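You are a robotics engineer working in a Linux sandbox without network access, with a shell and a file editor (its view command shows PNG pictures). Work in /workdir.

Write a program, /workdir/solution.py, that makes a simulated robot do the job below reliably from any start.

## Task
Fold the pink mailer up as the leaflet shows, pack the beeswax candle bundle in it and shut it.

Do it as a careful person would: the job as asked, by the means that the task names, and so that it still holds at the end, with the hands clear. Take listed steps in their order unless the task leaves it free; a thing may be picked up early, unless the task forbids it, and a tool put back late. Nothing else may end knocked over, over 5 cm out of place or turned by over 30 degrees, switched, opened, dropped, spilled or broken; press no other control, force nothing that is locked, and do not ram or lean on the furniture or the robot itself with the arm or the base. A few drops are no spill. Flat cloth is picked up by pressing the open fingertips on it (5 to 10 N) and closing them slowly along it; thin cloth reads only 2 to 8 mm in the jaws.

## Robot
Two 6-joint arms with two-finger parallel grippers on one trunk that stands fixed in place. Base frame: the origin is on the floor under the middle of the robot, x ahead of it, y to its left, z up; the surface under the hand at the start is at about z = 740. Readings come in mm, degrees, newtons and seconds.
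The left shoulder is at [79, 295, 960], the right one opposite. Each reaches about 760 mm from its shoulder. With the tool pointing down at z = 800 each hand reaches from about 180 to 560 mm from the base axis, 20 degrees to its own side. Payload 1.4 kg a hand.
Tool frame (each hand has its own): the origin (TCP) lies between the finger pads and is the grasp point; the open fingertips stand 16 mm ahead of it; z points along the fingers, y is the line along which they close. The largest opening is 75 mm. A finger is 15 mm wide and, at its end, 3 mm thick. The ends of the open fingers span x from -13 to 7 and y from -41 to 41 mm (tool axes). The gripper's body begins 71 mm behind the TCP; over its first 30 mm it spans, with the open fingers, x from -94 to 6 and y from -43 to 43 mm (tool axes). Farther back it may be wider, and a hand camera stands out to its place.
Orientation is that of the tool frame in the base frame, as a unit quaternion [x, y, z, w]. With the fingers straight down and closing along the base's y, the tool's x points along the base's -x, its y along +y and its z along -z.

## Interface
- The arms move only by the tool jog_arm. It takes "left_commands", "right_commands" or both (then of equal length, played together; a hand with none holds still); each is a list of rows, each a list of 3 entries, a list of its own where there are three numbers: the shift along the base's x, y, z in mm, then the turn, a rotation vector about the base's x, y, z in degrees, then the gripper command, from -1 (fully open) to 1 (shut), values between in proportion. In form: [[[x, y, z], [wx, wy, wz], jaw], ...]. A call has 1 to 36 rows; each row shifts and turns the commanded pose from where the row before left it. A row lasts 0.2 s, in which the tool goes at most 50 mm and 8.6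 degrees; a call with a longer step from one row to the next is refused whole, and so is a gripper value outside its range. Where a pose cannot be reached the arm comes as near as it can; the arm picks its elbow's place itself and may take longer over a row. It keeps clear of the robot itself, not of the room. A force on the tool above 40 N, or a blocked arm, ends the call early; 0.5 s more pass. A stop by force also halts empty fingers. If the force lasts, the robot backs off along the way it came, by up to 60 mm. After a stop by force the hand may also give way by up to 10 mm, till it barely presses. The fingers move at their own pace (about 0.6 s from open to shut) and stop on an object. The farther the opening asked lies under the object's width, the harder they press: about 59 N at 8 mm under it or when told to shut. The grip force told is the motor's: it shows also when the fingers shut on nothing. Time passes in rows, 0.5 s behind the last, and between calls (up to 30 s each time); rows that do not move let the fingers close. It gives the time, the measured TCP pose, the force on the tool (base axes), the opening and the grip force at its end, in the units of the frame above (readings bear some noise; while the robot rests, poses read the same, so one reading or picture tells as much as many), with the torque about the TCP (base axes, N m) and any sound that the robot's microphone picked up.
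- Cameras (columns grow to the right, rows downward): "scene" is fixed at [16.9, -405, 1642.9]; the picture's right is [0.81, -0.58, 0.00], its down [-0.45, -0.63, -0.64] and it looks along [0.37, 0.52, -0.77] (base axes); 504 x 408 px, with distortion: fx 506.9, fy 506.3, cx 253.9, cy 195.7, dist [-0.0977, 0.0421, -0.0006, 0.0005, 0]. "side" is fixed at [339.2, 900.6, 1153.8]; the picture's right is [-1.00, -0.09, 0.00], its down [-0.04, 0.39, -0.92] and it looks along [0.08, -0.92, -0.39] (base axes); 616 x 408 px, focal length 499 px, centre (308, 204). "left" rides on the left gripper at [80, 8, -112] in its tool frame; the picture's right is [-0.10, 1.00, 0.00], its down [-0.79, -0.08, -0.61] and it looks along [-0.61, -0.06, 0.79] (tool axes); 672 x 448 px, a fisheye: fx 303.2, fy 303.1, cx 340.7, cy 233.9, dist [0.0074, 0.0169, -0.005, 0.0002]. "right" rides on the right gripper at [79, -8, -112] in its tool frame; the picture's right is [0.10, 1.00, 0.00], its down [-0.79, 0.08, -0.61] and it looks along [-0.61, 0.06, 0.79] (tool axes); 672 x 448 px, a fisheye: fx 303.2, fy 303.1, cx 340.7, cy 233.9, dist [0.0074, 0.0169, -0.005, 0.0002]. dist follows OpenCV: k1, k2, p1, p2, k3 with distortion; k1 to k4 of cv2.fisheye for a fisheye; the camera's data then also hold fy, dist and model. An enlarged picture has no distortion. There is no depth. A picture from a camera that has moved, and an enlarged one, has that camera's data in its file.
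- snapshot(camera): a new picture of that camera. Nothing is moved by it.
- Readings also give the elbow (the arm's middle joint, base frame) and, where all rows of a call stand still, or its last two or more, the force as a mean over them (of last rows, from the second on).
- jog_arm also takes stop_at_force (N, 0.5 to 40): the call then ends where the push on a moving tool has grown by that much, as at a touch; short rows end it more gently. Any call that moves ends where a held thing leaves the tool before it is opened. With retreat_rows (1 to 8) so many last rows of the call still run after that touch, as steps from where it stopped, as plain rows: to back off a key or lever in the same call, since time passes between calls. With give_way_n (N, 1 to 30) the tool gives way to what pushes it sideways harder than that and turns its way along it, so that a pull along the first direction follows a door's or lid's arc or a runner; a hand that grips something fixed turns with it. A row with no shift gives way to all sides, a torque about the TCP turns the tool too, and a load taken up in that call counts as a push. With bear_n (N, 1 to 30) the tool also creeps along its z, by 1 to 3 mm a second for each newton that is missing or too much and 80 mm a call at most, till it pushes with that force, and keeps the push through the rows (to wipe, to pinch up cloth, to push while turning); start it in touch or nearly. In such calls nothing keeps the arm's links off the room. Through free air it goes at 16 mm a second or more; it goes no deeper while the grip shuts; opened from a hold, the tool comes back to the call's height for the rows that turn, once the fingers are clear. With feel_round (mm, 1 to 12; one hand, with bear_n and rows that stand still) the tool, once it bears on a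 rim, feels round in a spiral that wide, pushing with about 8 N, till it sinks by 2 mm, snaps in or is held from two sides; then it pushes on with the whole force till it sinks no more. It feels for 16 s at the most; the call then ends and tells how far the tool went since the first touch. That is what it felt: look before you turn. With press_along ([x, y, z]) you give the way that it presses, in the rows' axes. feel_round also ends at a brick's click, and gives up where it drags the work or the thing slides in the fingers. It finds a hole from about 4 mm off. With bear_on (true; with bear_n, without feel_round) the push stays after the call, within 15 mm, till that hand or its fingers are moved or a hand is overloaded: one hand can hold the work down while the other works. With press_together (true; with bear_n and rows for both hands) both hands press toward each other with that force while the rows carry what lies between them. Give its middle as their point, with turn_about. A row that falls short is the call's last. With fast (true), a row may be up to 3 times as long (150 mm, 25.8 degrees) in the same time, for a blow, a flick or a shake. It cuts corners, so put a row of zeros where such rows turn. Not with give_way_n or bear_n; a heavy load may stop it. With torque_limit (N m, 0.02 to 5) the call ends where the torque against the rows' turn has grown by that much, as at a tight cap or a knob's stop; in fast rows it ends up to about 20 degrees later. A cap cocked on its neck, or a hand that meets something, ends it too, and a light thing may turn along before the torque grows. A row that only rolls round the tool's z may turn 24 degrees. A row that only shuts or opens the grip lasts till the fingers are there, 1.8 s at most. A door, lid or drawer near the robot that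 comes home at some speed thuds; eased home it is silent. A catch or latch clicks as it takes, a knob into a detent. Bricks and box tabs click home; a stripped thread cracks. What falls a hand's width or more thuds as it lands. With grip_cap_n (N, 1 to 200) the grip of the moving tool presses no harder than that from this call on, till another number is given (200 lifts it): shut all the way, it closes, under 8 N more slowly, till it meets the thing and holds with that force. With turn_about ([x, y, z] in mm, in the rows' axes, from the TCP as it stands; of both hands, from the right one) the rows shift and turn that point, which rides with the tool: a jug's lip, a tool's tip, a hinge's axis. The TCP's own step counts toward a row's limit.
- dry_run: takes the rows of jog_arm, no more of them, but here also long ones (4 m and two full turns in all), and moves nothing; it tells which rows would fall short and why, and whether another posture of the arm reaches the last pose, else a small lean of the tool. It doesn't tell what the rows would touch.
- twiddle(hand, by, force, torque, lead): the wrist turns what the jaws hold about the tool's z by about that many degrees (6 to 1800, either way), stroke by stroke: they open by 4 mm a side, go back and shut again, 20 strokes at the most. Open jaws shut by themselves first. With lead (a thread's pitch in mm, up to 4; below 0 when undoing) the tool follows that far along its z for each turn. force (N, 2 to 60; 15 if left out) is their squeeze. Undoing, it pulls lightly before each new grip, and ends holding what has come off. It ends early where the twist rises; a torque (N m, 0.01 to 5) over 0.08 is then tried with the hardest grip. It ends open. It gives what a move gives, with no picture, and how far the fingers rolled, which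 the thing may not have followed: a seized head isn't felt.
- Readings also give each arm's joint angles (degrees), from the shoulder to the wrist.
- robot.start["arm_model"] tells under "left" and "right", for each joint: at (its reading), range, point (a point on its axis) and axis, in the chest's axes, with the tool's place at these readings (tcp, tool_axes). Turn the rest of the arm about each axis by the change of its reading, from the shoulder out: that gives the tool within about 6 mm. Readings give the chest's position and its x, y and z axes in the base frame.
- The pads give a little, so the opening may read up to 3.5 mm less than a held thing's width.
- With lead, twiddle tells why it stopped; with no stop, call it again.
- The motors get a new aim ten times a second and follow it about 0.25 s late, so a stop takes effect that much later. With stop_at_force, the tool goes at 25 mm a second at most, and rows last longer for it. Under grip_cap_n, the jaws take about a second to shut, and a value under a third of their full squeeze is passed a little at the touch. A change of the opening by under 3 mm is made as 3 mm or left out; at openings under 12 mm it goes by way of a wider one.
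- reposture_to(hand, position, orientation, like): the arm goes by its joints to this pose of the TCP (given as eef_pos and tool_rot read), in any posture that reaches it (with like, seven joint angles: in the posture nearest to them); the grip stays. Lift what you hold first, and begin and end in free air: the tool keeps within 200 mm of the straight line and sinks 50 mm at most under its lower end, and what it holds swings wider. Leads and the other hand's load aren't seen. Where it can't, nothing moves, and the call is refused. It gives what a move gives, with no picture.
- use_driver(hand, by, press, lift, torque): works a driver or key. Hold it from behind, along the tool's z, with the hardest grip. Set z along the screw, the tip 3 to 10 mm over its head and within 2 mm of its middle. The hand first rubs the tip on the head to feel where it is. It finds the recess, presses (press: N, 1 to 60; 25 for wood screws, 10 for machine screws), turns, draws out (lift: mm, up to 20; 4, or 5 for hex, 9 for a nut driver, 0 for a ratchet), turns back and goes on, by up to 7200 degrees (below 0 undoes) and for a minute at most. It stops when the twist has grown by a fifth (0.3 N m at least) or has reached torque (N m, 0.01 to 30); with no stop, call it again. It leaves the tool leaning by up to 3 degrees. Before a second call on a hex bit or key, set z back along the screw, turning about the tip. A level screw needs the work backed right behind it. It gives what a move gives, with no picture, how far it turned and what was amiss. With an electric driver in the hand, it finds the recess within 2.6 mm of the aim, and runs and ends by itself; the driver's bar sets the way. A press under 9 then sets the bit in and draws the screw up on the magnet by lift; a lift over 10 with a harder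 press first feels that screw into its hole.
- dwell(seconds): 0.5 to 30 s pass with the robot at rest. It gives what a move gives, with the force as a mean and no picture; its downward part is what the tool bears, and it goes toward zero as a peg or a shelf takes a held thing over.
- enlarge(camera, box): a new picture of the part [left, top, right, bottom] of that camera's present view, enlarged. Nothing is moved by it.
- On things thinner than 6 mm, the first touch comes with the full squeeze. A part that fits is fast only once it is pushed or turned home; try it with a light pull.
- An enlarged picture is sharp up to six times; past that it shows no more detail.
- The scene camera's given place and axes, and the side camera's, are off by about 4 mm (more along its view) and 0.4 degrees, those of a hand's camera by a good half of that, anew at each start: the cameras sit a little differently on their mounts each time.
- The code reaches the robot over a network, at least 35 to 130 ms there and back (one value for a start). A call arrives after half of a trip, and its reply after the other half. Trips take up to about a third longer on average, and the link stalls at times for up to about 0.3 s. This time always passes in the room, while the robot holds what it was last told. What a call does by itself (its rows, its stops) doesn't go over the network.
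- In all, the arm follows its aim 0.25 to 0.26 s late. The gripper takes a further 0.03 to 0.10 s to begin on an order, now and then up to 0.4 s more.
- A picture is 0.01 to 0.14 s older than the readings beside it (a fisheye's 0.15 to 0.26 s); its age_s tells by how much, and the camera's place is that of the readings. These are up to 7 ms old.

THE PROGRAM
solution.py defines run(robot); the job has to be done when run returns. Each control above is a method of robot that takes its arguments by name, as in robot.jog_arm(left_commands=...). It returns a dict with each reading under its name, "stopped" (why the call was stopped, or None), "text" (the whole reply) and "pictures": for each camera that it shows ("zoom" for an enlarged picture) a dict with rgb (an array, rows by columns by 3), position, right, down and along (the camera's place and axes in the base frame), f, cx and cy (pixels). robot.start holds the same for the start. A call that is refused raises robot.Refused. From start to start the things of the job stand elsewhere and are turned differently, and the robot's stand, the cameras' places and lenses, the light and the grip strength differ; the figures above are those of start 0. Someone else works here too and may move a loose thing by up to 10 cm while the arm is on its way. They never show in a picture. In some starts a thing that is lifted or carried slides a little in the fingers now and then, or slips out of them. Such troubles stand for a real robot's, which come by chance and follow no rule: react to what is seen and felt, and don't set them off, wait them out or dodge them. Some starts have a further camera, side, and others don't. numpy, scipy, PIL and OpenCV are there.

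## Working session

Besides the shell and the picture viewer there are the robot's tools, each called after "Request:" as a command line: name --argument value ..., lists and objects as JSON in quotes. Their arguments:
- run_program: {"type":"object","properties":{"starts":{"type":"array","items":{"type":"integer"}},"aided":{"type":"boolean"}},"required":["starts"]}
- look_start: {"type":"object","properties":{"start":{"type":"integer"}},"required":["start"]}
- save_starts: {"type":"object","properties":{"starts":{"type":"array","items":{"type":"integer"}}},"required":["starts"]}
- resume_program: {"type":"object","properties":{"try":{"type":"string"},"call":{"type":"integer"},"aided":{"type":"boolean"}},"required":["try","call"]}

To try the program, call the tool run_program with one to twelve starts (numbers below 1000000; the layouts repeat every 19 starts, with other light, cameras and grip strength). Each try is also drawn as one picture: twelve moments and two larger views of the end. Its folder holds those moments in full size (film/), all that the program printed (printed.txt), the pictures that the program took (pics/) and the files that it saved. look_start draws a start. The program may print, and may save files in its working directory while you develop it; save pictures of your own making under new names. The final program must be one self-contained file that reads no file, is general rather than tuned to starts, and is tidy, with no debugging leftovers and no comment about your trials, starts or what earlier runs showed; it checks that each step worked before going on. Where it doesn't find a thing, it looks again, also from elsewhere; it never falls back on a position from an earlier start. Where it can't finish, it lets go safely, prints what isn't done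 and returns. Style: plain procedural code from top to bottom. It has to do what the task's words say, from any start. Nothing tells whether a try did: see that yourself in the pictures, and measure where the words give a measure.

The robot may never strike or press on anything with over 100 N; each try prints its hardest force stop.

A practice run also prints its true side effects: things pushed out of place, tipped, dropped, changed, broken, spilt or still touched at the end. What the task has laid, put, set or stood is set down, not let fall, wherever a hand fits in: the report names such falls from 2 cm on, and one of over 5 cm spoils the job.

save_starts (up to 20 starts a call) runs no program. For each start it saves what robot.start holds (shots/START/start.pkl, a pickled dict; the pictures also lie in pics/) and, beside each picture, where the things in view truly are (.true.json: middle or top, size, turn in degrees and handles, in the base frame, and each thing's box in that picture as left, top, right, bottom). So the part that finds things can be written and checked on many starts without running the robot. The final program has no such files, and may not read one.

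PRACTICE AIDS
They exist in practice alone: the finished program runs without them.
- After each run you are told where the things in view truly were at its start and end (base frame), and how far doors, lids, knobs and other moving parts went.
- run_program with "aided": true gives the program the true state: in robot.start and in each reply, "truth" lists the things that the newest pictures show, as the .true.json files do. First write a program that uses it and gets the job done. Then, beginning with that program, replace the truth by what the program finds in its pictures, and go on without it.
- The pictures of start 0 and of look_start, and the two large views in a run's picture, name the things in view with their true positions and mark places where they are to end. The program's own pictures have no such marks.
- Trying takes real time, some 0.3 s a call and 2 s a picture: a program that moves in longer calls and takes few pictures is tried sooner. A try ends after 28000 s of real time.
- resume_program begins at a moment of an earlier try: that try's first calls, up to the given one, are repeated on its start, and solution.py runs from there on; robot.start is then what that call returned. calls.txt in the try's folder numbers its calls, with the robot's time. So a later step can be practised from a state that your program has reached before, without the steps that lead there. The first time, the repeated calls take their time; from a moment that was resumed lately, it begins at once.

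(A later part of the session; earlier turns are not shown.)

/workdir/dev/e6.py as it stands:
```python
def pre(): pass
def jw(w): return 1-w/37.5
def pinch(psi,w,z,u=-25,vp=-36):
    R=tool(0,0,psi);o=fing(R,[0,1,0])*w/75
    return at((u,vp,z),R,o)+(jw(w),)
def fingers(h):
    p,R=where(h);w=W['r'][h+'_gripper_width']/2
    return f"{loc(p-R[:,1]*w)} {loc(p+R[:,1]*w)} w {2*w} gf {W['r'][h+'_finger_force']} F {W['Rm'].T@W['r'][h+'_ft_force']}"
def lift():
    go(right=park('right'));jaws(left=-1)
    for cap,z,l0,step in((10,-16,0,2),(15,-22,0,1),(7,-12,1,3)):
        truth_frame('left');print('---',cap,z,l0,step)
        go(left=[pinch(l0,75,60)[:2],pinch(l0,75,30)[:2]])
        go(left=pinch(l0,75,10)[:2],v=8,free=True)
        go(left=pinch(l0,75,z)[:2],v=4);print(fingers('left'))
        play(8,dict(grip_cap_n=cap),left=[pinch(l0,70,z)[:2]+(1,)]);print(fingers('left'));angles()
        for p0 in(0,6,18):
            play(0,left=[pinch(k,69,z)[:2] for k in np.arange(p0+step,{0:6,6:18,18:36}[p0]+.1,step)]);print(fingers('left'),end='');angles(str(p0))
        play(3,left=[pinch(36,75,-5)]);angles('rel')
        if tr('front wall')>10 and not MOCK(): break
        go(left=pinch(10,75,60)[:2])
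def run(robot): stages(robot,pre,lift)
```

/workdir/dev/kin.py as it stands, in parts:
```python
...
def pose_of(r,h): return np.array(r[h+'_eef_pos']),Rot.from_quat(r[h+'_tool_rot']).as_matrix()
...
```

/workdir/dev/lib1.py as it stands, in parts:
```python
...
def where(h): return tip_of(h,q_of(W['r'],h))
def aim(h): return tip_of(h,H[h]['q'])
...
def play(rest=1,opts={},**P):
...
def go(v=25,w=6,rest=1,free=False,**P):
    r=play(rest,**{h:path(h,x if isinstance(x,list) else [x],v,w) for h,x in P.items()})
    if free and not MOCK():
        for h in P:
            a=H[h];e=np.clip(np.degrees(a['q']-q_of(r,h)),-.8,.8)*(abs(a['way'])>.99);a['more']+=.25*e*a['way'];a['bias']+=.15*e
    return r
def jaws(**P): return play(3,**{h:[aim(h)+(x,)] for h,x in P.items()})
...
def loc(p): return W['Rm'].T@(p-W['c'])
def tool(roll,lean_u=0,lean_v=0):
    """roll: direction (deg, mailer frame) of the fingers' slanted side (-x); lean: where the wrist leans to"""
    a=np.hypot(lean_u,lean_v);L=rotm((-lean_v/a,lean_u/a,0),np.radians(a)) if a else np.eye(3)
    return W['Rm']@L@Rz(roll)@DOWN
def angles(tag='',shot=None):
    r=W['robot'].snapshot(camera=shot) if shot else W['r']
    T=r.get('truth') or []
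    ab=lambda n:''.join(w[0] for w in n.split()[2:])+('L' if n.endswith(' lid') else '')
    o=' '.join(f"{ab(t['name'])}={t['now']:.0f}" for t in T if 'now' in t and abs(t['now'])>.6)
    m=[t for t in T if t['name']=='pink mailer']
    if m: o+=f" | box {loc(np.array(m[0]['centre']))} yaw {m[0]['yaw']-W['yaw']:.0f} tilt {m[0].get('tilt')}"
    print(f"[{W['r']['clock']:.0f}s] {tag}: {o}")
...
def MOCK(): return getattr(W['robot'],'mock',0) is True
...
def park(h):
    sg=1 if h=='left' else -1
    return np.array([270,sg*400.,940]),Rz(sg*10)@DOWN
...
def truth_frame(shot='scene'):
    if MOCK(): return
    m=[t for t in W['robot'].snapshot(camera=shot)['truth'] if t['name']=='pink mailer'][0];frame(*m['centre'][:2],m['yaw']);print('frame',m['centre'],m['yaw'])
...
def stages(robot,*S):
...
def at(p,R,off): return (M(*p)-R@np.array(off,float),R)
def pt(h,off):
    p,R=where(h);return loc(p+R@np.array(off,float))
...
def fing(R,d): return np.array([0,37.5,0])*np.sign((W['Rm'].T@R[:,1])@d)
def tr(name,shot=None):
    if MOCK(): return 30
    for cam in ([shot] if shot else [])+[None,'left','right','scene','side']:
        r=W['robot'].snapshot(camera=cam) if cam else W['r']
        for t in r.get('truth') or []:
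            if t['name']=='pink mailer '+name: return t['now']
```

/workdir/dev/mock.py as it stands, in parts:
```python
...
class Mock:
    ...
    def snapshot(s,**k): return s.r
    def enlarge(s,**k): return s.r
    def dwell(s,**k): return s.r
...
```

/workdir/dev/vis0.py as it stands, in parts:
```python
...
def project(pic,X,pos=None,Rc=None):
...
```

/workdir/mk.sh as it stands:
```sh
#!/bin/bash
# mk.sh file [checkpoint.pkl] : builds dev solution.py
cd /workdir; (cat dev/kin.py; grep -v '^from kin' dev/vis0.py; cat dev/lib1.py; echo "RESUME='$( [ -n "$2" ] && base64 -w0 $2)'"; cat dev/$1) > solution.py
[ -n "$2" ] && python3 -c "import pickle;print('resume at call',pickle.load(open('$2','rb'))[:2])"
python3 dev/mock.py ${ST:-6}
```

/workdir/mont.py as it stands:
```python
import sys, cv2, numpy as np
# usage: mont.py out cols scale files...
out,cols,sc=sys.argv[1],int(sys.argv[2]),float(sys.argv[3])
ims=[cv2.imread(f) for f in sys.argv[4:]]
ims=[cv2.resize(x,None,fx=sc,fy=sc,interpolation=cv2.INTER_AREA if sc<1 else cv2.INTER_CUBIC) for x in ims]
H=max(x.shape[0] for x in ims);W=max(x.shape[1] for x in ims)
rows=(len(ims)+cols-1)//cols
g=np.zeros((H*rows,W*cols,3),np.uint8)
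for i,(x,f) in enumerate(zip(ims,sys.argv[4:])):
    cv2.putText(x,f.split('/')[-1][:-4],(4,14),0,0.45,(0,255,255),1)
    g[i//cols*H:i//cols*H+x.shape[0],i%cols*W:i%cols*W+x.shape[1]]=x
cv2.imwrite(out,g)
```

Request:
resume_program --try "015_start6" --call 24 --aided true

```text
start 6: the program ran to its end; ended at 138 s after 34 calls; force stops 0; side effects: mailer is still touched; picture: runs/025_start6/film.png
truly, at the start (base frame, mm): pink mailer middle [323.0, 268.0, 741.0], turned -90.0 degrees; beeswax candle bundle middle [485.0, -208.0, 757.0], turned -54.0 degrees; pink mailer inside top [327.0, 268.0, 743.0], turned -90.0 degrees; pink mailer front wall middle [244.0, 267.0, 741.0], turned to 0.0 degrees (shut 90.0, open 0.0); pink mailer left front ear middle [244.0, 383.0, 741.0], turned to -0.0 degrees (shut 90.0, open 0.0); pink mailer left outer wall middle [322.0, 389.0, 741.0], turned to -0.0 degrees (shut 90.0, open 0.0); pink mailer back wall middle [403.0, 268.0, 741.0], turned to -0.0 degrees (shut 90.0, open 0.0); pink mailer right front ear middle [246.0, 151.0, 741.0], turned to -0.0 degrees (shut 90.0, open 0.0); pink mailer left wall top middle [322.0, 418.0, 741.0], turned to 0.0 degrees (shut 90.0, open 0.0); pink mailer right outer wall middle [324.0, 146.0, 741.0], turned to -0.0 degrees (shut 90.0, open 0.0); pink mailer left back ear middle [400.0, 384.0, 741.0], turned to 0.0 degrees (shut 90.0, open 0.0); pink mailer left inner wall middle [322.0, 446.0, 741.0], turned to 0.0 degrees (shut 90.0, open 0.0); pink mailer right wall top middle [324.0, 117.0, 741.0], turned to 0.0 degrees (shut 90.0, open 0.0); pink mailer right back ear middle [402.0, 152.0, 741.0], turned to 0.0 degrees (shut 90.0, open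 0.0); pink mailer right inner wall middle [324.0, 89.0, 741.0], turned to 0.0 degrees (shut 90.0, open 0.0); pink mailer lid middle [481.0, 269.0, 741.0], turned to -0.0 degrees (shut 90.0, open 0.0)
truly, at the end (base frame, mm): pink mailer middle [343.0, 23.0, 741.0], turned -84.0 degrees; beeswax candle bundle middle [485.0, -208.0, 757.0], turned -54.0 degrees; pink mailer inside top [347.0, 23.0, 743.0], turned -84.0 degrees; pink mailer left outer wall middle [330.0, 144.0, 741.0], turned to 0.0 degrees (shut 90.0, open 0.0); pink mailer left wall top middle [327.0, 172.0, 742.0], turned to 0.2 degrees (shut 90.0, open 0.0); pink mailer left inner wall middle [324.0, 200.0, 742.0], turned to 0.2 degrees (shut 90.0, open 0.0); pink mailer back wall middle [423.0, 31.0, 741.0], turned to 0.0 degrees (shut 90.0, open 0.0); pink mailer front wall middle [265.0, 14.0, 742.0], turned to 0.2 degrees (shut 90.0, open 0.0); pink mailer left back ear middle [409.0, 146.0, 742.0], turned to 0.4 degrees (shut 90.0, open 0.0); pink mailer left front ear middle [253.0, 129.0, 742.0], turned to 0.0 degrees (shut 90.0, open 0.0); pink mailer right outer wall middle [357.0, -98.0, 742.0], turned to 0.7 degrees (shut 90.0, open 0.0); pink mailer right back ear middle [434.0, -84.0, 742.0], turned to 0.1 degrees (shut 90.0, open 0.0); pink mailer right front ear middle [278.0, -101.0, 742.0], turned to 0.2 degrees (shut 90.0, open 0.0); pink mailer right wall top middle [360.0, -127.0, 742.0], turned to 0.0 degrees (shut 90.0, open 0.0); pink mailer lid middle [500.0, 40.0, 741.0], turned to -0.0 degrees (shut 90.0, open 0.0); pink mailer left lid wing middle [490.0, 142.0, 742.0], turned to 0.2 degrees (shut 90.0, open 0.0)
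truly, parts that move: pink mailer front wall turns from 90 (shut) to 0 (open) degrees: 0 at the start, 0 to 0.3 on the way, 0.2 at the end; pink mailer left front ear turns from 90 (shut) to 0 (open) degrees: -0 at the start, -0 to -0 on the way, 0 at the end; pink mailer left outer wall turns from 90 (shut) to 0 (open) degrees: -0 at the start, -0 to 0.4 on the way, 0 at the end; pink mailer back wall turns from 90 (shut) to 0 (open) degrees: -0 at the start, -0 to -0 on the way, 0 at the end; pink mailer right front ear turns from 90 (shut) to 0 (open) degrees: -0 at the start, -0 to 0.2 on the way, 0.2 at the end; pink mailer left wall top turns from 90 (shut) to 0 (open) degrees: 0 at the start, -0.4 to 6.4 on the way, 0.2 at the end; pink mailer right outer wall turns from 90 (shut) to 0 (open) degrees: -0 at the start, -0 to 0.9 on the way, 0.7 at the end; pink mailer left back ear turns from 90 (shut) to 0 (open) degrees: 0 at the start, 0 to 0.4 on the way, 0.4 at the end
    right aim [ 10.   0. -11.] err [-1.  -1.4 12.2] F [ 2.3 -1.3  9.9] w 0.0
== hold done, call 27
frame [340.0, 40.0, 741.0] -84.0
     z 5.5 meas 5.6 F [-0.1, 0.3, 2.3]
     z 4.0 meas 3.7 F [0.2, 0.4, 1.5]
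     z 2.5 meas 1.8 F [0.3, 1.2, 2.9]
     z 1.0 meas 1.3 F [-0.2, 0.1, 2.7]
     z -0.5 meas -0.7 F [0.7, 0.0, 1.7]
     z -2.0 meas -1.2 F [1.3, 0.8, 5.8]
     z -3.5 meas -1.4 F [1.7, 2.6, 7.8]
     z -5.0 meas -1.4 F [0.0, 1.8, 9.0]
[-205.1    0.6   -1.6]
[73s] :  | box [0. 0. 1.] yaw 0 tilt 0
[-179.4   -0.8   42.2]
[75s] :  | box [0. 0. 1.] yaw 0 tilt 0
[77s] rel:  | box [0. 0. 1.] yaw 0 tilt 0
[-212.1    1.     0.8]
[-201.4    3.3    1.6][83s] :  | box [0. 0. 1.] yaw 0 tilt 0
[-195.3    4.5    1.3][84s] :  | box [5.2 1.5 1. ] yaw 0 tilt 0
[-183.7    5.3    2. ][86s] : row=1 | box [16.2  1.3  1. ] yaw 0 tilt 0
  !! left turned 10 off
[-180.3    4.6   13.8][88s] : liw=7 lwt=6 row=1 | box [18.3  2.1  1. ] yaw 0 tilt 0
== side done, call 49
[-0.5, 1.0, -3.0][90s] 50: row=1 | box [18.3  2.1  1. ] yaw 0 tilt 0
[92s] released: row=1 | box [18.3  2.1  1. ] yaw 0 tilt 0
[0.1, 0.7, -3.4][96s] 70: row=1 | box [18.3  2.1  1. ] yaw 0 tilt 0
[99s] released: row=1 | box [18.3  2.1  1. ] yaw 0 tilt 0
[-3.7, 1.4, 0.2][104s] 90: row=1 | box [18.3  2.1  1. ] yaw 0 tilt 0
[108s] released: row=1 | box [18.3  2.1  1. ] yaw 0 tilt 0
[-3.7, 2.4, 0.7][113s] 105: row=1 | box [18.3  2.1  1. ] yaw 0 tilt 0
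[118s] released: row=1 | box [18.3  2.1  1. ] yaw 0 tilt 0
[138s] 20s: row=1 | box [17.2  1.2  1. ] yaw 0 tilt 0
== over done, call 58
```

```bash
cd /workdir; python3 - <<'EOF'
s=open('/workdir/dev/e6.py').read()
s=s[:s.index('def lift')]+'''def lift():
    go(right=park('right'));jaws(left=-1)
    for cap,z,seq in((15,-22,(2,4,4,4,4,6,6,6,8,10,12,14,16)),(15,-22,(6,10,12,14,16,18,20,22,24))):
        truth_frame('left');print('---',cap,z)
        go(left=[pinch(0,75,60)[:2],pinch(0,75,30)[:2]])
        go(left=pinch(0,75,10)[:2],v=8,free=True)
        go(left=pinch(0,75,z)[:2],v=4)
        play(8,dict(grip_cap_n=cap),left=[pinch(0,70,z)[:2]+(1,)]);print(fingers('left'))
        for p in seq:
            play(0,left=[pinch(p,69,z)[:2]]);print(p,round(W['r']['clock'],1),fingers('left').split('F')[0],tr('front wall'))
            if W['r']['left_gripper_width']<55 and not MOCK(): break
        play(3,left=[pinch(p,75,-5)]);print('rel',tr('front wall'))
        go(left=pinch(10,75,60)[:2])
def run(robot): stages(robot,pre,lift)
'''
open('/workdir/dev/e6.py','w').write(s)
EOF
./mk.sh e6.py runs/015_start6/ck_pre.pkl
```

```text
resume at call (24, 'pre')
mock ok 97
```

Request:
resume_program --try "015_start6" --call 24 --aided true

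```text
start 6: the program ran to its end; ended at 94 s after 32 calls; force stops 0; side effects: none; picture: runs/026_start6/film.png
truly, at the start (base frame, mm): pink mailer middle [323.0, 268.0, 741.0], turned -90.0 degrees; beeswax candle bundle middle [485.0, -208.0, 757.0], turned -54.0 degrees; pink mailer inside top [327.0, 268.0, 743.0], turned -90.0 degrees; pink mailer front wall middle [244.0, 267.0, 741.0], turned to 0.0 degrees (shut 90.0, open 0.0); pink mailer left front ear middle [244.0, 383.0, 741.0], turned to -0.0 degrees (shut 90.0, open 0.0); pink mailer left outer wall middle [322.0, 389.0, 741.0], turned to -0.0 degrees (shut 90.0, open 0.0); pink mailer back wall middle [403.0, 268.0, 741.0], turned to -0.0 degrees (shut 90.0, open 0.0); pink mailer right front ear middle [246.0, 151.0, 741.0], turned to -0.0 degrees (shut 90.0, open 0.0); pink mailer left wall top middle [322.0, 418.0, 741.0], turned to 0.0 degrees (shut 90.0, open 0.0); pink mailer right outer wall middle [324.0, 146.0, 741.0], turned to -0.0 degrees (shut 90.0, open 0.0); pink mailer left back ear middle [400.0, 384.0, 741.0], turned to 0.0 degrees (shut 90.0, open 0.0); pink mailer left inner wall middle [322.0, 446.0, 741.0], turned to 0.0 degrees (shut 90.0, open 0.0); pink mailer right wall top middle [324.0, 117.0, 741.0], turned to 0.0 degrees (shut 90.0, open 0.0); pink mailer right back ear middle [402.0, 152.0, 741.0], turned to 0.0 degrees (shut 90.0, open 0.0); pink mailer right inner wall middle [324.0, 89.0, 741.0], turned to 0.0 degrees (shut 90.0, open 0.0); pink mailer lid middle [481.0, 269.0, 741.0], turned to -0.0 degrees (shut 90.0, open 0.0)
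truly, at the end (base frame, mm): pink mailer middle [336.0, 39.0, 742.0], turned -84.0 degrees; beeswax candle bundle middle [485.0, -208.0, 757.0], turned -54.0 degrees; pink mailer inside top [340.0, 39.0, 743.0], turned -84.0 degrees; pink mailer front wall middle [257.0, 30.0, 743.0], turned to 2.6 degrees (shut 90.0, open 0.0); pink mailer left front ear middle [246.0, 146.0, 743.0], turned to 0.0 degrees (shut 90.0, open 0.0); pink mailer left outer wall middle [323.0, 160.0, 742.0], turned to 0.1 degrees (shut 90.0, open 0.0); pink mailer right front ear middle [270.0, -85.0, 743.0], turned to 0.0 degrees (shut 90.0, open 0.0); pink mailer left wall top middle [320.0, 188.0, 742.0], turned to 0.0 degrees (shut 90.0, open 0.0); pink mailer back wall middle [415.0, 47.0, 742.0], turned to -0.0 degrees (shut 90.0, open 0.0); pink mailer right outer wall middle [349.0, -82.0, 742.0], turned to 0.1 degrees (shut 90.0, open 0.0); pink mailer left inner wall middle [317.0, 216.0, 742.0], turned to 0.0 degrees (shut 90.0, open 0.0); pink mailer left back ear middle [401.0, 162.0, 742.0], turned to 0.3 degrees (shut 90.0, open 0.0); pink mailer right wall top middle [352.0, -111.0, 742.0], turned to 0.0 degrees (shut 90.0, open 0.0); pink mailer right back ear middle [426.0, -68.0, 742.0], turned to 0.0 degrees (shut 90.0, open 0.0); pink mailer right inner wall middle [355.0, -139.0, 742.0], turned to 0.0 degrees (shut 90.0, open 0.0); pink mailer lid middle [492.0, 55.0, 742.0], turned to 0.0 degrees (shut 90.0, open 0.0)
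truly, parts that move: pink mailer front wall turns from 90 (shut) to 0 (open) degrees: 0 at the start, 0 to 18.4 on the way, 2.6 at the end; pink mailer left front ear turns from 90 (shut) to 0 (open) degrees: -0 at the start, -0 to -0 on the way, 0 at the end; pink mailer left outer wall turns from 90 (shut) to 0 (open) degrees: -0 at the start, -0 to 0.1 on the way, 0.1 at the end; pink mailer back wall turns from 90 (shut) to 0 (open) degrees: -0 at the start, -0 to -0 on the way, -0 at the end; pink mailer right front ear turns from 90 (shut) to 0 (open) degrees: -0 at the start, -0 to -0 on the way, 0 at the end; pink mailer left wall top turns from 90 (shut) to 0 (open) degrees: 0 at the start, 0 to 0 on the way, 0 at the end; pink mailer right outer wall turns from 90 (shut) to 0 (open) degrees: -0 at the start, -0 to 0.1 on the way, 0.1 at the end; pink mailer left back ear turns from 90 (shut) to 0 (open) degrees: 0 at the start, 0 to 0.3 on the way, 0.3 at the end
frame [340.0, 40.0, 742.0] -84.0
--- 15 -22
[ -24.6 -107.    -0.4] [-23.5 -38.4   0.7] w 68.6 gf 12.3 F [-2.3 -8.5 17.9]
2 67.2 [ -25.5 -107.3    2.1] [-24.5 -38.9   0.2] w 68.4 gf 12.1  3.6
4 68.1 [ -25.2 -106.9    4.7] [-24.2 -38.6   0.6] w 68.4 gf 11.6  6.4
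4 68.9 [ -24.9 -106.9    5.1] [-23.8 -38.7   0.9] w 68.4 gf 11.3  6.5
4 69.7 [ -24.9 -106.9    5.1] [-23.8 -38.7   0.9] w 68.4 gf 11.1  6.5
4 70.5 [ -25.  -106.7    5.1] [-24.  -38.5   0.8] w 68.4 gf 11.4  6.5
6 71.4 [ -25.  -106.8    7.6] [-24.  -38.8   0.8] w 68.4 gf 10.3  9.5
6 72.2 [ -24.5 -106.1    7.8] [-23.5 -38.2   1. ] w 68.2 gf 10.2  9.6
6 73.0 [ -24.5 -106.1    7.8] [-23.5 -38.2   1. ] w 68.2 gf 10.5  9.6
8 74.0 [ -24.7 -106.     9.8] [-23.8 -38.7   0.9] w 67.9 gf 9.4  11.9
10 74.9 [ -23.7 -103.2   12.1] [-23.4 -39.6   1.3] w 64.6 gf 0.0  0.0
12 75.7 [-22.4 -92.2  11.6] [-22.6 -41.8   1.6] w 51.4 gf 0.0  0.1
rel 0.1
frame [339.0, 39.0, 741.0] -84.0
--- 15 -22
[ -26.1 -108.    -0.8] [-26.5 -35.8   0.4] w 72.2 gf 14.7 F [-3.4 -8.1 17. ]
6 87.5 [ -25.4 -107.4    6.9] [-25.9 -35.7   0.7] w 72.0 gf 12.7  8.7
10 88.3 [ -25.2 -106.2   12.2] [-25.6 -35.6   1.1] w 71.5 gf 10.4  14.6
12 89.2 [ -24.9 -105.2   15.6] [-25.2 -37.    1.7] w 69.6 gf 8.3  18.4
14 90.0 [ -24.6 -101.    16.5] [-25.5 -43.2   1.5] w 59.8 gf 0.0  2.6
16 91.1 [-24.3 -89.6  13.5] [-24.9 -48.    1.6] w 43.2 gf 0.0  2.6
rel 2.6
== lift done, call 56
```

```bash
cd /workdir; python3 - <<'EOF'
s=open('/workdir/dev/e6.py').read()
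s=s[:s.index('def lift')]+'''def lift():
    go(right=park('right'));jaws(left=-1)
    for z,seq in((-22,((0,66),(0,63),(5,63),(10,63),(10,60),(14,60),(17,60),(17,57),(21,57),(25,57),(25,54),(30,54),(35,54))),):
        truth_frame('left');print('---',z)
        go(left=[pinch(0,75,60)[:2],pinch(0,75,30)[:2]])
        go(left=pinch(0,75,10)[:2],v=8,free=True)
        go(left=pinch(0,75,z)[:2],v=4)
        for p,w in seq:
            play(0,left=[pinch(p,w,z,vp=-36-(69-w)*.8)]);print(p,w,fingers('left'),tr('front wall'))
        play(3,left=[pinch(p,75,-5)]);print('rel',tr('front wall'))
        go(left=pinch(10,75,60)[:2]);print('rel',tr('front wall'))
def run(robot): stages(robot,pre,lift)
'''
open('/workdir/dev/e6.py','w').write(s)
EOF
./mk.sh e6.py runs/015_start6/ck_pre.pkl
```

```text
resume at call (24, 'pre')
mock ok 77
```

Request:
resume_program --try "015_start6" --call 24 --aided true

```text
start 6: the program ran to its end; ended at 80 s after 21 calls; force stops 0; side effects: none; picture: runs/027_start6/film.png
truly, at the start (base frame, mm): pink mailer middle [323.0, 268.0, 741.0], turned -90.0 degrees; beeswax candle bundle middle [485.0, -208.0, 757.0], turned -54.0 degrees; pink mailer inside top [327.0, 268.0, 743.0], turned -90.0 degrees; pink mailer front wall middle [244.0, 267.0, 741.0], turned to 0.0 degrees (shut 90.0, open 0.0); pink mailer left front ear middle [244.0, 383.0, 741.0], turned to -0.0 degrees (shut 90.0, open 0.0); pink mailer left outer wall middle [322.0, 389.0, 741.0], turned to -0.0 degrees (shut 90.0, open 0.0); pink mailer back wall middle [403.0, 268.0, 741.0], turned to -0.0 degrees (shut 90.0, open 0.0); pink mailer right front ear middle [246.0, 151.0, 741.0], turned to -0.0 degrees (shut 90.0, open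 0.0); pink mailer left wall top middle [322.0, 418.0, 741.0], turned to 0.0 degrees (shut 90.0, open 0.0); pink mailer right outer wall middle [324.0, 146.0, 741.0], turned to -0.0 degrees (shut 90.0, open 0.0); pink mailer left back ear middle [400.0, 384.0, 741.0], turned to 0.0 degrees (shut 90.0, open 0.0); pink mailer left inner wall middle [322.0, 446.0, 741.0], turned to 0.0 degrees (shut 90.0, open 0.0); pink mailer right wall top middle [324.0, 117.0, 741.0], turned to 0.0 degrees (shut 90.0, open 0.0); pink mailer right back ear middle [402.0, 152.0, 741.0], turned to 0.0 degrees (shut 90.0, open 0.0); pink mailer right inner wall middle [324.0, 89.0, 741.0], turned to 0.0 degrees (shut 90.0, open 0.0); pink mailer lid middle [481.0, 269.0, 741.0], turned to -0.0 degrees (shut 90.0, open 0.0)
truly, at the end (base frame, mm): pink mailer middle [344.0, 40.0, 741.0], turned -84.0 degrees; beeswax candle bundle middle [485.0, -208.0, 757.0], turned -54.0 degrees; pink mailer inside top [348.0, 41.0, 743.0], turned -84.0 degrees; pink mailer front wall middle [265.0, 31.0, 742.0], turned to 0.1 degrees (shut 90.0, open 0.0); pink mailer left front ear middle [254.0, 147.0, 742.0], turned to 0.0 degrees (shut 90.0, open 0.0); pink mailer left outer wall middle [331.0, 161.0, 742.0], turned to 0.4 degrees (shut 90.0, open 0.0); pink mailer right front ear middle [279.0, -84.0, 742.0], turned to 0.1 degrees (shut 90.0, open 0.0); pink mailer left wall top middle [327.0, 190.0, 742.0], turned to 0.0 degrees (shut 90.0, open 0.0); pink mailer back wall middle [423.0, 49.0, 742.0], turned to 0.0 degrees (shut 90.0, open 0.0); pink mailer right outer wall middle [358.0, -81.0, 742.0], turned to 0.2 degrees (shut 90.0, open 0.0); pink mailer left inner wall middle [324.0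, 218.0, 742.0], turned to 0.0 degrees (shut 90.0, open 0.0); pink mailer left back ear middle [409.0, 164.0, 742.0], turned to 0.4 degrees (shut 90.0, open 0.0); pink mailer right wall top middle [361.0, -109.0, 742.0], turned to 0.0 degrees (shut 90.0, open 0.0); pink mailer right back ear middle [435.0, -66.0, 742.0], turned to 0.0 degrees (shut 90.0, open 0.0); pink mailer right inner wall middle [364.0, -137.0, 742.0], turned to 0.0 degrees (shut 90.0, open 0.0); pink mailer lid middle [501.0, 58.0, 742.0], turned to -0.0 degrees (shut 90.0, open 0.0)
truly, parts that move: pink mailer front wall turns from 90 (shut) to 0 (open) degrees: 0 at the start, 0 to 13.3 on the way, 0.1 at the end; pink mailer left front ear turns from 90 (shut) to 0 (open) degrees: -0 at the start, -0 to -0 on the way, 0 at the end; pink mailer left outer wall turns from 90 (shut) to 0 (open) degrees: -0 at the start, -0 to 0.4 on the way, 0.4 at the end; pink mailer back wall turns from 90 (shut) to 0 (open) degrees: -0 at the start, -0 to 0.1 on the way, 0 at the end; pink mailer right front ear turns from 90 (shut) to 0 (open) degrees: -0 at the start, -0 to 0.1 on the way, 0.1 at the end; pink mailer left wall top turns from 90 (shut) to 0 (open) degrees: 0 at the start, 0 to 0 on the way, 0 at the end; pink mailer right outer wall turns from 90 (shut) to 0 (open) degrees: -0 at the start, -0 to 0.3 on the way, 0.2 at the end; pink mailer left back ear turns from 90 (shut) to 0 (open) degrees: 0 at the start, 0 to 0.5 on the way, 0.4 at the end
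frame [340.0, 40.0, 742.0] -84.0
--- -22
0 66 [ -25.1 -106.8   -0.8] [-24.  -39.1   0.2] w 67.7 gf 13.0 F [-2.2 -8.8 18.3] 0.4
0 63 [ -24.9 -106.1    0. ] [-24.  -41.4   0.8] w 64.8 gf 11.5 F [-1.  -4.3 16.1] 1.1
5 63 [ -23.9 -104.4    5.1] [-23.6 -40.8   0.6] w 63.8 gf 6.4 F [-2.3 -5.9 15.1] 7.2
10 63 [ -23.2 -103.3   10.9] [-23.  -40.4   0.9] w 63.6 gf 5.2 F [-1.5 -5.2 15.1] 13.3
10 60 [ -22.6 -102.    11.3] [-22.6 -43.6   1.3] w 59.3 gf 0.1 F [ 0.8 -0.3 17.1] 0.1
14 60 [ -21.7 -101.    15.4] [-22.5 -43.4   1.5] w 59.3 gf 0.0 F [-1.7 -4.1 14.5] 0.1
17 60 [ -22.2 -100.5   18.5] [-22.9 -43.8   1.2] w 59.3 gf 0.0 F [-1.5 -3.3 14.2] 0.1
17 57 [-21.6 -99.   17.8] [-22.2 -45.6   1.3] w 55.9 gf 0.0 F [ 0.4 -0.1 14.1] 0.1
21 57 [-21.9 -96.7  21.4] [-22.9 -44.5   1.6] w 55.9 gf 0.0 F [-1.5 -3.  14.3] 0.1
25 57 [-21.8 -95.5  25.5] [-22.9 -44.7   2.2] w 55.9 gf 0.1 F [-2.3 -2.9 12. ] 0.1
25 54 [-21.  -94.2  24. ] [-21.8 -46.6   1.8] w 52.6 gf 0.0 F [ 0.1  1.5 13.2] 0.1
30 54 [-21.  -91.5  29. ] [-22.4 -46.    2.8] w 52.6 gf 0.0 F [-1.8 -2.1 11. ] 0.1
35 54 [-21.3 -89.1  33.3] [-22.8 -46.2   2.9] w 52.6 gf 0.1 F [-1.6 -1.4 11.9] 0.1
rel 0.1
rel 0.1
== lift done, call 45
```

```bash
cd /workdir
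cat > dev/e9.py <<'EOF'
def pre(): pass
def jw(w): return 1-w/37.5
def pinch(psi,w,z,up=-133):
    R=tool(90,psi,0);o=fing(R,[1,0,0])*w/75
    return at((up,0,z),R,o)+(jw(w),)
def fingers(h):
    p,R=where(h);w=W['r'][h+'_gripper_width']/2
    return f"{loc(p-R[:,1]*w)} {loc(p+R[:,1]*w)} w {2*w} gf {W['r'][h+'_finger_force']}"
def lift():
    go(right=park('right'));jaws(left=-1);z=-16
    truth_frame('left')
    go(left=[pinch(0,75,60)[:2],pinch(0,75,30)[:2]])
    go(left=pinch(0,75,10)[:2],v=8,free=True)
    go(left=pinch(0,75,z)[:2],v=4)
    play(8,dict(grip_cap_n=12),left=[pinch(0,70,z)[:2]+(1,)]);print(fingers('left'))
    for p in(4,8,12,16,20,25,30,35,40):
        play(0,left=[pinch(p-2,69-p/5,z)[:2],pinch(p,69-p/5,z)[:2]]);print(p,fingers('left'),end='');angles()
        if W['r']['left_gripper_width']<45 and not MOCK(): break
    play(3,left=[pinch(p,75,-5)]);angles('rel')
    go(left=pinch(20,75,80)[:2]);angles('rel',shot='left')
def run(robot): stages(robot,pre,lift)
EOF
./mk.sh e9.py runs/015_start6/ck_pre.pkl
```

```text
resume at call (24, 'pre')
mock ok 76
```

Request:
resume_program --try "015_start6" --call 24 --aided true

```text
start 6: the program ran to its end; ended at 73 s after 14 calls; force stops 0; side effects: none; picture: runs/028_start6/film.png
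truly, at the start (base frame, mm): pink mailer middle [323.0, 268.0, 741.0], turned -90.0 degrees; beeswax candle bundle middle [485.0, -208.0, 757.0], turned -54.0 degrees; pink mailer inside top [327.0, 268.0, 743.0], turned -90.0 degrees; pink mailer front wall middle [244.0, 267.0, 741.0], turned to 0.0 degrees (shut 90.0, open 0.0); pink mailer left front ear middle [244.0, 383.0, 741.0], turned to -0.0 degrees (shut 90.0, open 0.0); pink mailer left outer wall middle [322.0, 389.0, 741.0], turned to -0.0 degrees (shut 90.0, open 0.0); pink mailer back wall middle [403.0, 268.0, 741.0], turned to -0.0 degrees (shut 90.0, open 0.0); pink mailer right front ear middle [246.0, 151.0, 741.0], turned to -0.0 degrees (shut 90.0, open 0.0); pink mailer left wall top middle [322.0, 418.0, 741.0], turned to 0.0 degrees (shut 90.0, open 0.0); pink mailer right outer wall middle [324.0, 146.0, 741.0], turned to -0.0 degrees (shut 90.0, open 0.0); pink mailer left back ear middle [400.0, 384.0, 741.0], turned to 0.0 degrees (shut 90.0, open 0.0); pink mailer left inner wall middle [322.0, 446.0, 741.0], turned to 0.0 degrees (shut 90.0, open 0.0); pink mailer right wall top middle [324.0, 117.0, 741.0], turned to 0.0 degrees (shut 90.0, open 0.0); pink mailer right back ear middle [402.0, 152.0, 741.0], turned to 0.0 degrees (shut 90.0, open 0.0); pink mailer right inner wall middle [324.0, 89.0, 741.0], turned to 0.0 degrees (shut 90.0, open 0.0); pink mailer lid middle [481.0, 269.0, 741.0], turned to -0.0 degrees (shut 90.0, open 0.0)
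truly, at the end (base frame, mm): pink mailer middle [340.0, 48.0, 742.0], turned -84.0 degrees; beeswax candle bundle middle [485.0, -208.0, 757.0], turned -54.0 degrees; pink mailer inside top [344.0, 48.0, 743.0], turned -84.0 degrees; pink mailer left wall top middle [325.0, 198.0, 742.0], turned to 0.8 degrees (shut 90.0, open 0.0); pink mailer left inner wall middle [322.0, 226.0, 742.0], turned to 0.2 degrees (shut 90.0, open 0.0); pink mailer left outer wall middle [328.0, 169.0, 741.0], turned to 0.0 degrees (shut 90.0, open 0.0); pink mailer left back ear middle [406.0, 171.0, 742.0], turned to 0.3 degrees (shut 90.0, open 0.0); pink mailer left front ear middle [250.0, 156.0, 742.0], turned to 0.0 degrees (shut 90.0, open 0.0); pink mailer left lid wing middle [487.0, 166.0, 742.0], turned to 0.2 degrees (shut 90.0, open 0.0); pink mailer back wall middle [419.0, 56.0, 742.0], turned to 0.0 degrees (shut 90.0, open 0.0); pink mailer front wall middle [261.0, 40.0, 742.0], turned to 0.3 degrees (shut 90.0, open 0.0); pink mailer lid middle [496.0, 64.0, 742.0], turned to -0.0 degrees (shut 90.0, open 0.0); pink mailer right outer wall middle [352.0, -73.0, 742.0], turned to -0.0 degrees (shut 90.0, open 0.0); pink mailer tuck flap middle [570.0, 71.0, 742.0], turned to 0.0 degrees (shut 90.0, open 0.0); pink mailer right back ear middle [429.0, -60.0, 742.0], turned to 0.0 degrees (shut 90.0, open 0.0); pink mailer right front ear middle [273.0, -75.0, 742.0], turned to 0.0 degrees (shut 90.0, open 0.0)
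truly, parts that move: pink mailer front wall turns from 90 (shut) to 0 (open) degrees: 0 at the start, 0 to 0.3 on the way, 0.3 at the end; pink mailer left front ear turns from 90 (shut) to 0 (open) degrees: -0 at the start, -0 to -0 on the way, 0 at the end; pink mailer left outer wall turns from 90 (shut) to 0 (open) degrees: -0 at the start, -0.1 to -0 on the way, 0 at the end; pink mailer back wall turns from 90 (shut) to 0 (open) degrees: -0 at the start, -0 to -0 on the way, 0 at the end; pink mailer right front ear turns from 90 (shut) to 0 (open) degrees: -0 at the start, -0 to -0 on the way, 0 at the end; pink mailer left wall top turns from 90 (shut) to 0 (open) degrees: 0 at the start, 0 to 6.1 on the way, 0.8 at the end; pink mailer right outer wall turns from 90 (shut) to 0 (open) degrees: -0 at the start, -0 to -0 on the way, -0 at the end; pink mailer left back ear turns from 90 (shut) to 0 (open) degrees: 0 at the start, 0 to 0.3 on the way, 0.3 at the end
frame [340.0, 40.0, 742.0] -84.0
[-131.3   -0.3    0. ] [-202.8   -0.4   -1. ] w 71.5 gf 13.6
4 [-132.1   -0.4    0.2] [-202.8   -0.4    4. ] w 70.8 gf 9.9[66s] : liw=3 lwt=3 | box [0. 0. 1.] yaw 0 tilt 0
8 [-131.9   -0.1    0.4] [-201.9   -0.     9.6] w 70.6 gf 8.0[67s] : liw=6 lwt=6 | box [0. 0. 1.] yaw 0 tilt 0
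12 [-135.7    0.4    0.9] [-190.5    0.8   12.3] w 55.9 gf 0.0[69s] : lwt=1 | box [-3.   0.3  1. ] yaw 0 tilt 0
16 [-140.5    0.2    0.9] [-179.4    0.7   11.3] w 40.3 gf 0.0[70s] : lwt=1 | box [-7.   0.7  2. ] yaw 0 tilt 0
[71s] rel: lwt=1 | box [-8.   0.8  2. ] yaw 0 tilt 0
[73s] rel: lwt=1 | box [-8.   0.8  2. ] yaw 0 tilt 0
== lift done, call 38
```

```bash
cd /workdir; python3 - <<'EOF'
s=open('/workdir/dev/e9.py').read()
s=s[:s.index('    for p in(4')]+'''    def shot():
        if MOCK(): return
        pic=W['robot'].snapshot(camera='left')['pictures']['left'];p,R=pose_of(W['r'],'left');w=W['r']['left_gripper_width']/2
        X=np.array([p+R@[0,s*w,14] for s in(-1,1)]);X=X[np.argsort([loc(x)[0] for x in X])]
        for x,y in project(pic,X)[:1].astype(int).tolist(): W['robot'].enlarge(camera='left',box=[x-45,y-35,x+45,y+25])
    shot()
    for p in(4,7,8,9,10,11,12,13,14,15,16):
        play(0,left=[pinch(p,69-p/5,z)[:2]]);print(p,fingers('left'),end='');angles()
        if p in(4,8,10,12,14): shot()
        if W['r']['left_gripper_width']<60 and not MOCK(): break
def run(robot): stages(robot,pre,lift)
'''
open('/workdir/dev/e9b.py','w').write(s)
EOF
./mk.sh e9b.py runs/015_start6/ck_pre.pkl
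```

```text
resume at call (24, 'pre')
mock ok 73
```

Request:
resume_program --try "015_start6" --call 24 --aided true

```text
start 6: the program ran to its end; ended at 71 s after 20 calls; force stops 0; side effects: mailer left side is still touched; picture: runs/029_start6/film.png
truly, at the start (base frame, mm): pink mailer middle [323.0, 268.0, 741.0], turned -90.0 degrees; beeswax candle bundle middle [485.0, -208.0, 757.0], turned -54.0 degrees; pink mailer inside top [327.0, 268.0, 743.0], turned -90.0 degrees; pink mailer front wall middle [244.0, 267.0, 741.0], turned to 0.0 degrees (shut 90.0, open 0.0); pink mailer left front ear middle [244.0, 383.0, 741.0], turned to -0.0 degrees (shut 90.0, open 0.0); pink mailer left outer wall middle [322.0, 389.0, 741.0], turned to -0.0 degrees (shut 90.0, open 0.0); pink mailer back wall middle [403.0, 268.0, 741.0], turned to -0.0 degrees (shut 90.0, open 0.0); pink mailer right front ear middle [246.0, 151.0, 741.0], turned to -0.0 degrees (shut 90.0, open 0.0); pink mailer left wall top middle [322.0, 418.0, 741.0], turned to 0.0 degrees (shut 90.0, open 0.0); pink mailer right outer wall middle [324.0, 146.0, 741.0], turned to -0.0 degrees (shut 90.0, open 0.0); pink mailer left back ear middle [400.0, 384.0, 741.0], turned to 0.0 degrees (shut 90.0, open 0.0); pink mailer left inner wall middle [322.0, 446.0, 741.0], turned to 0.0 degrees (shut 90.0, open 0.0); pink mailer right wall top middle [324.0, 117.0, 741.0], turned to 0.0 degrees (shut 90.0, open 0.0); pink mailer right back ear middle [402.0, 152.0, 741.0], turned to 0.0 degrees (shut 90.0, open 0.0); pink mailer right inner wall middle [324.0, 89.0, 741.0], turned to 0.0 degrees (shut 90.0, open 0.0); pink mailer lid middle [481.0, 269.0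, 741.0], turned to -0.0 degrees (shut 90.0, open 0.0)
truly, at the end (base frame, mm): pink mailer middle [340.0, 43.0, 741.0], turned -84.0 degrees; beeswax candle bundle middle [485.0, -208.0, 757.0], turned -54.0 degrees; pink mailer inside top [344.0, 43.0, 743.0], turned -84.0 degrees; pink mailer left wall top middle [325.0, 193.0, 741.0], turned to 0.6 degrees (shut 90.0, open 0.0); pink mailer left inner wall middle [322.0, 221.0, 742.0], turned to 0.1 degrees (shut 90.0, open 0.0); pink mailer left outer wall middle [328.0, 164.0, 741.0], turned to -0.1 degrees (shut 90.0, open 0.0); pink mailer left back ear middle [406.0, 166.0, 742.0], turned to 0.3 degrees (shut 90.0, open 0.0); pink mailer left front ear middle [251.0, 150.0, 742.0], turned to 0.0 degrees (shut 90.0, open 0.0); pink mailer left lid wing middle [488.0, 161.0, 742.0], turned to 0.2 degrees (shut 90.0, open 0.0); pink mailer back wall middle [419.0, 51.0, 742.0], turned to 0.0 degrees (shut 90.0, open 0.0); pink mailer front wall middle [261.0, 35.0, 742.0], turned to 0.3 degrees (shut 90.0, open 0.0); pink mailer lid middle [497.0, 59.0, 742.0], turned to -0.0 degrees (shut 90.0, open 0.0); pink mailer tuck flap middle [571.0, 66.0, 742.0], turned to 0.0 degrees (shut 90.0, open 0.0); pink mailer right outer wall middle [352.0, -78.0, 742.0], turned to -0.0 degrees (shut 90.0, open 0.0); pink mailer right back ear middle [429.0, -64.0, 742.0], turned to 0.0 degrees (shut 90.0, open 0.0); pink mailer right front ear middle [274.0, -80.0, 742.0], turned to 0.0 degrees (shut 90.0, open 0.0)
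truly, parts that move: pink mailer front wall turns from 90 (shut) to 0 (open) degrees: 0 at the start, 0 to 0.3 on the way, 0.3 at the end; pink mailer left front ear turns from 90 (shut) to 0 (open) degrees: -0 at the start, -0 to -0 on the way, 0 at the end; pink mailer left outer wall turns from 90 (shut) to 0 (open) degrees: -0 at the start, -0.1 to -0 on the way, -0.1 at the end; pink mailer back wall turns from 90 (shut) to 0 (open) degrees: -0 at the start, -0 to -0 on the way, 0 at the end; pink mailer right front ear turns from 90 (shut) to 0 (open) degrees: -0 at the start, -0 to -0 on the way, 0 at the end; pink mailer left wall top turns from 90 (shut) to 0 (open) degrees: 0 at the start, 0 to 6.8 on the way, 0.6 at the end; pink mailer right outer wall turns from 90 (shut) to 0 (open) degrees: -0 at the start, -0 to -0 on the way, -0 at the end; pink mailer left back ear turns from 90 (shut) to 0 (open) degrees: 0 at the start, 0 to 0.3 on the way, 0.3 at the end
frame [340.0, 40.0, 742.0] -84.0
[-131.3    0.3    0.2] [-202.8   -0.1   -0.7] w 71.5 gf 12.9
4 [-131.9   -0.1    0.1] [-202.8   -0.1    4.2] w 71.0 gf 9.7[66s] : liw=3 lwt=3 | box [0. 0. 1.] yaw 0 tilt 0
7 [-131.9    0.     0.5] [-202.2   -0.     8.5] w 70.8 gf 8.3[67s] : liw=6 lwt=5 | box [0. 0. 1.] yaw 0 tilt 0
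8 [-132.    -0.8    0.1] [-202.2   -0.9    9.2] w 70.8 gf 7.9[68s] : liw=6 lwt=6 | box [0. 0. 1.] yaw 0 tilt 0
9 [-131.9   -0.5    0.5] [-201.7   -0.4   10.9] w 70.6 gf 7.1[69s] : liw=7 lwt=7 | box [0. 0. 1.] yaw 0 tilt 0
10 [-137.1    0.1    0.4] [-193.6    0.2   10.3] w 57.4 gf 0.1[70s] :  | box [-2.   0.2  1. ] yaw 0 tilt 0
== lift done, call 44
```

```bash
cd /workdir; ls runs/029_start6/pics | grep png | tr '\n' ' '; python3 mont.py m.png 2 1 runs/029_start6/pics/*zoom.png
```

```text
037_left.png 044_left.png 045_zoom.png 047_left.png 048_zoom.png 051_left.png 052_zoom.png 055_left.png 057_zoom.png 
```

View /workdir/m.png

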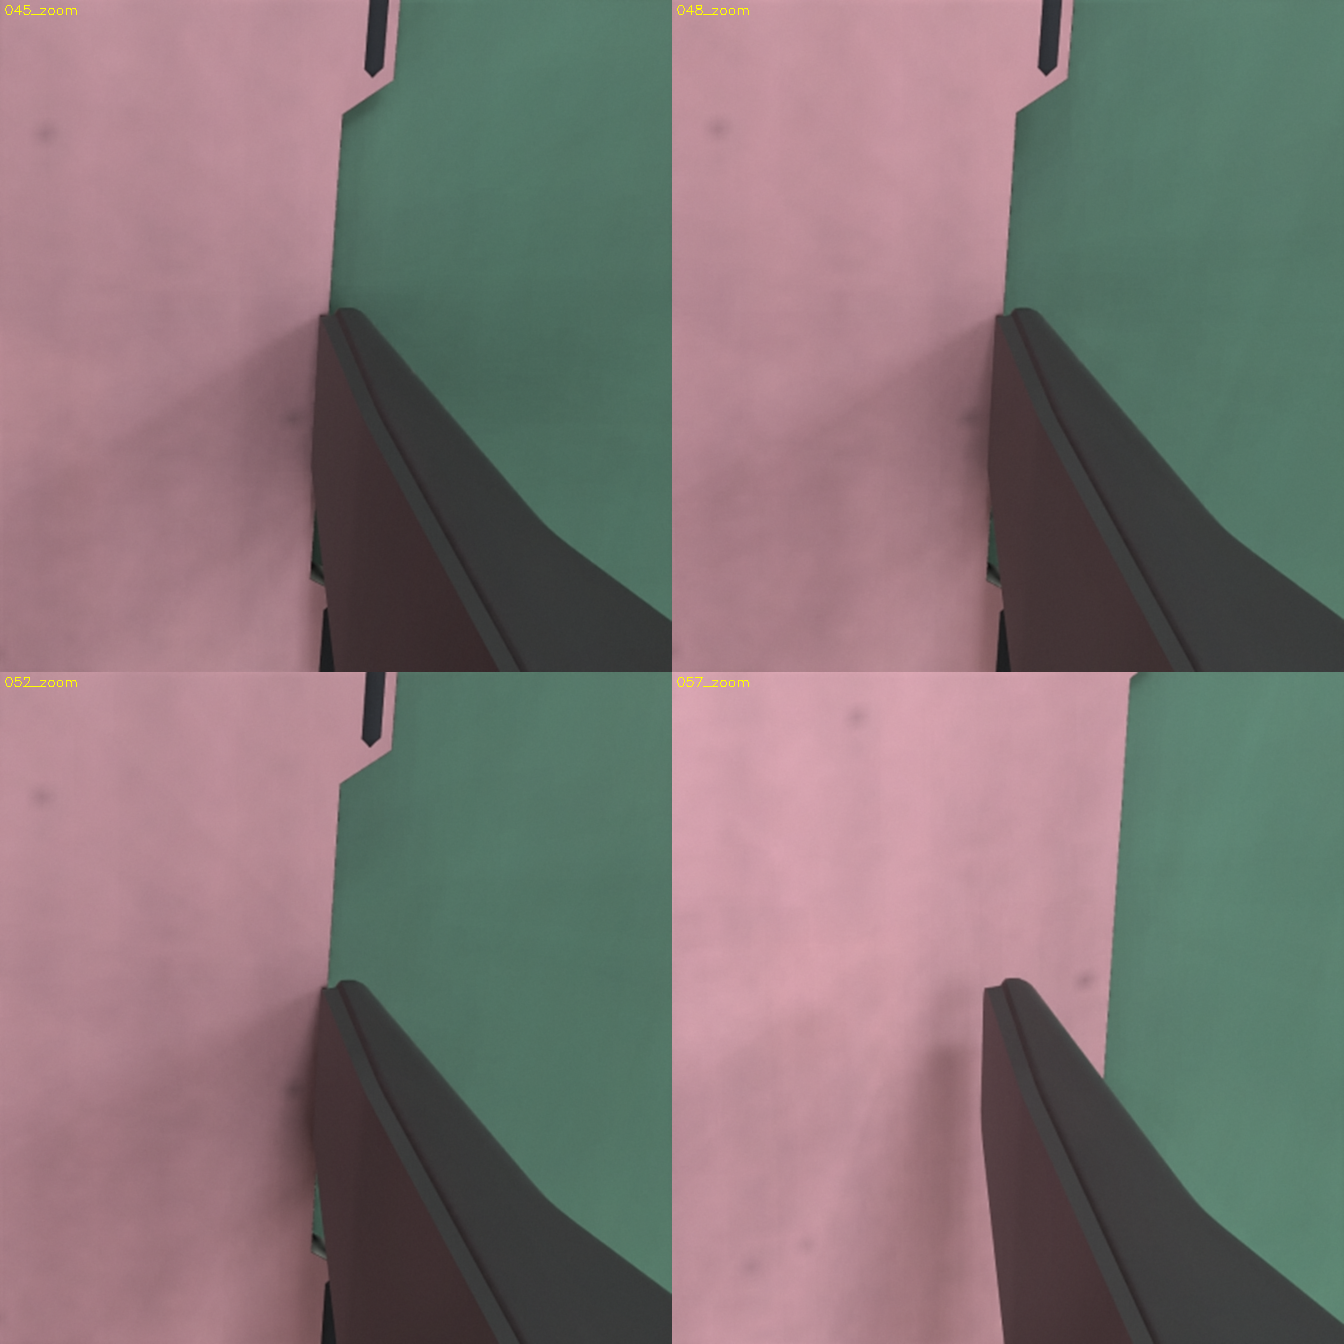

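```bash
cd /workdir
cat > dev/e10.py <<'EOF'
def pre(): pass
def hold(): pass
def side(): pass
def side2(): pass
def under():
    R=tool(90,-45,0);o=fing(R,[-1,0,0])
    go(left=[at((-225,0,110),R,o),at((-220,0,20),R,o)])
    go(left=at((-215,0,4),R,o),v=5,free=True);print(pt('left',o))
    for u,zz in((-195,5),(-175,12),(-158,18),(-140,30)): go(left=at((u,0,zz),R,o),v=5);print(pt('left',o),end='');angles(shot='left')
def over():
    def P(a): R=tool(90,-45+max(0,a-40)*.3,0);return at((-95.7-40*np.cos(np.radians(a)),0,1+40*np.sin(np.radians(a))),R,fing(R,[-1,0,0]))
    b=35
    for a in(40,60,80,100):
        go(left=[P(x) for x in np.arange(b,a+1,5)],v=6);print(pt('left',fing(aim('left')[1],[-1,0,0])),end='');angles(str(a));b=10
        go(left=[P(x) for x in np.arange(a,b-1,-5)],v=12);angles('released')
    W['r']=W['robot'].dwell(seconds=20);angles('20s')
def run(robot): stages(robot,pre,hold,side,side2,under,over)
EOF
./mk.sh e10.py runs/016_start6/ck_side2.pkl
```

```text
resume at call (65, 'side2')
mock ok 140
```

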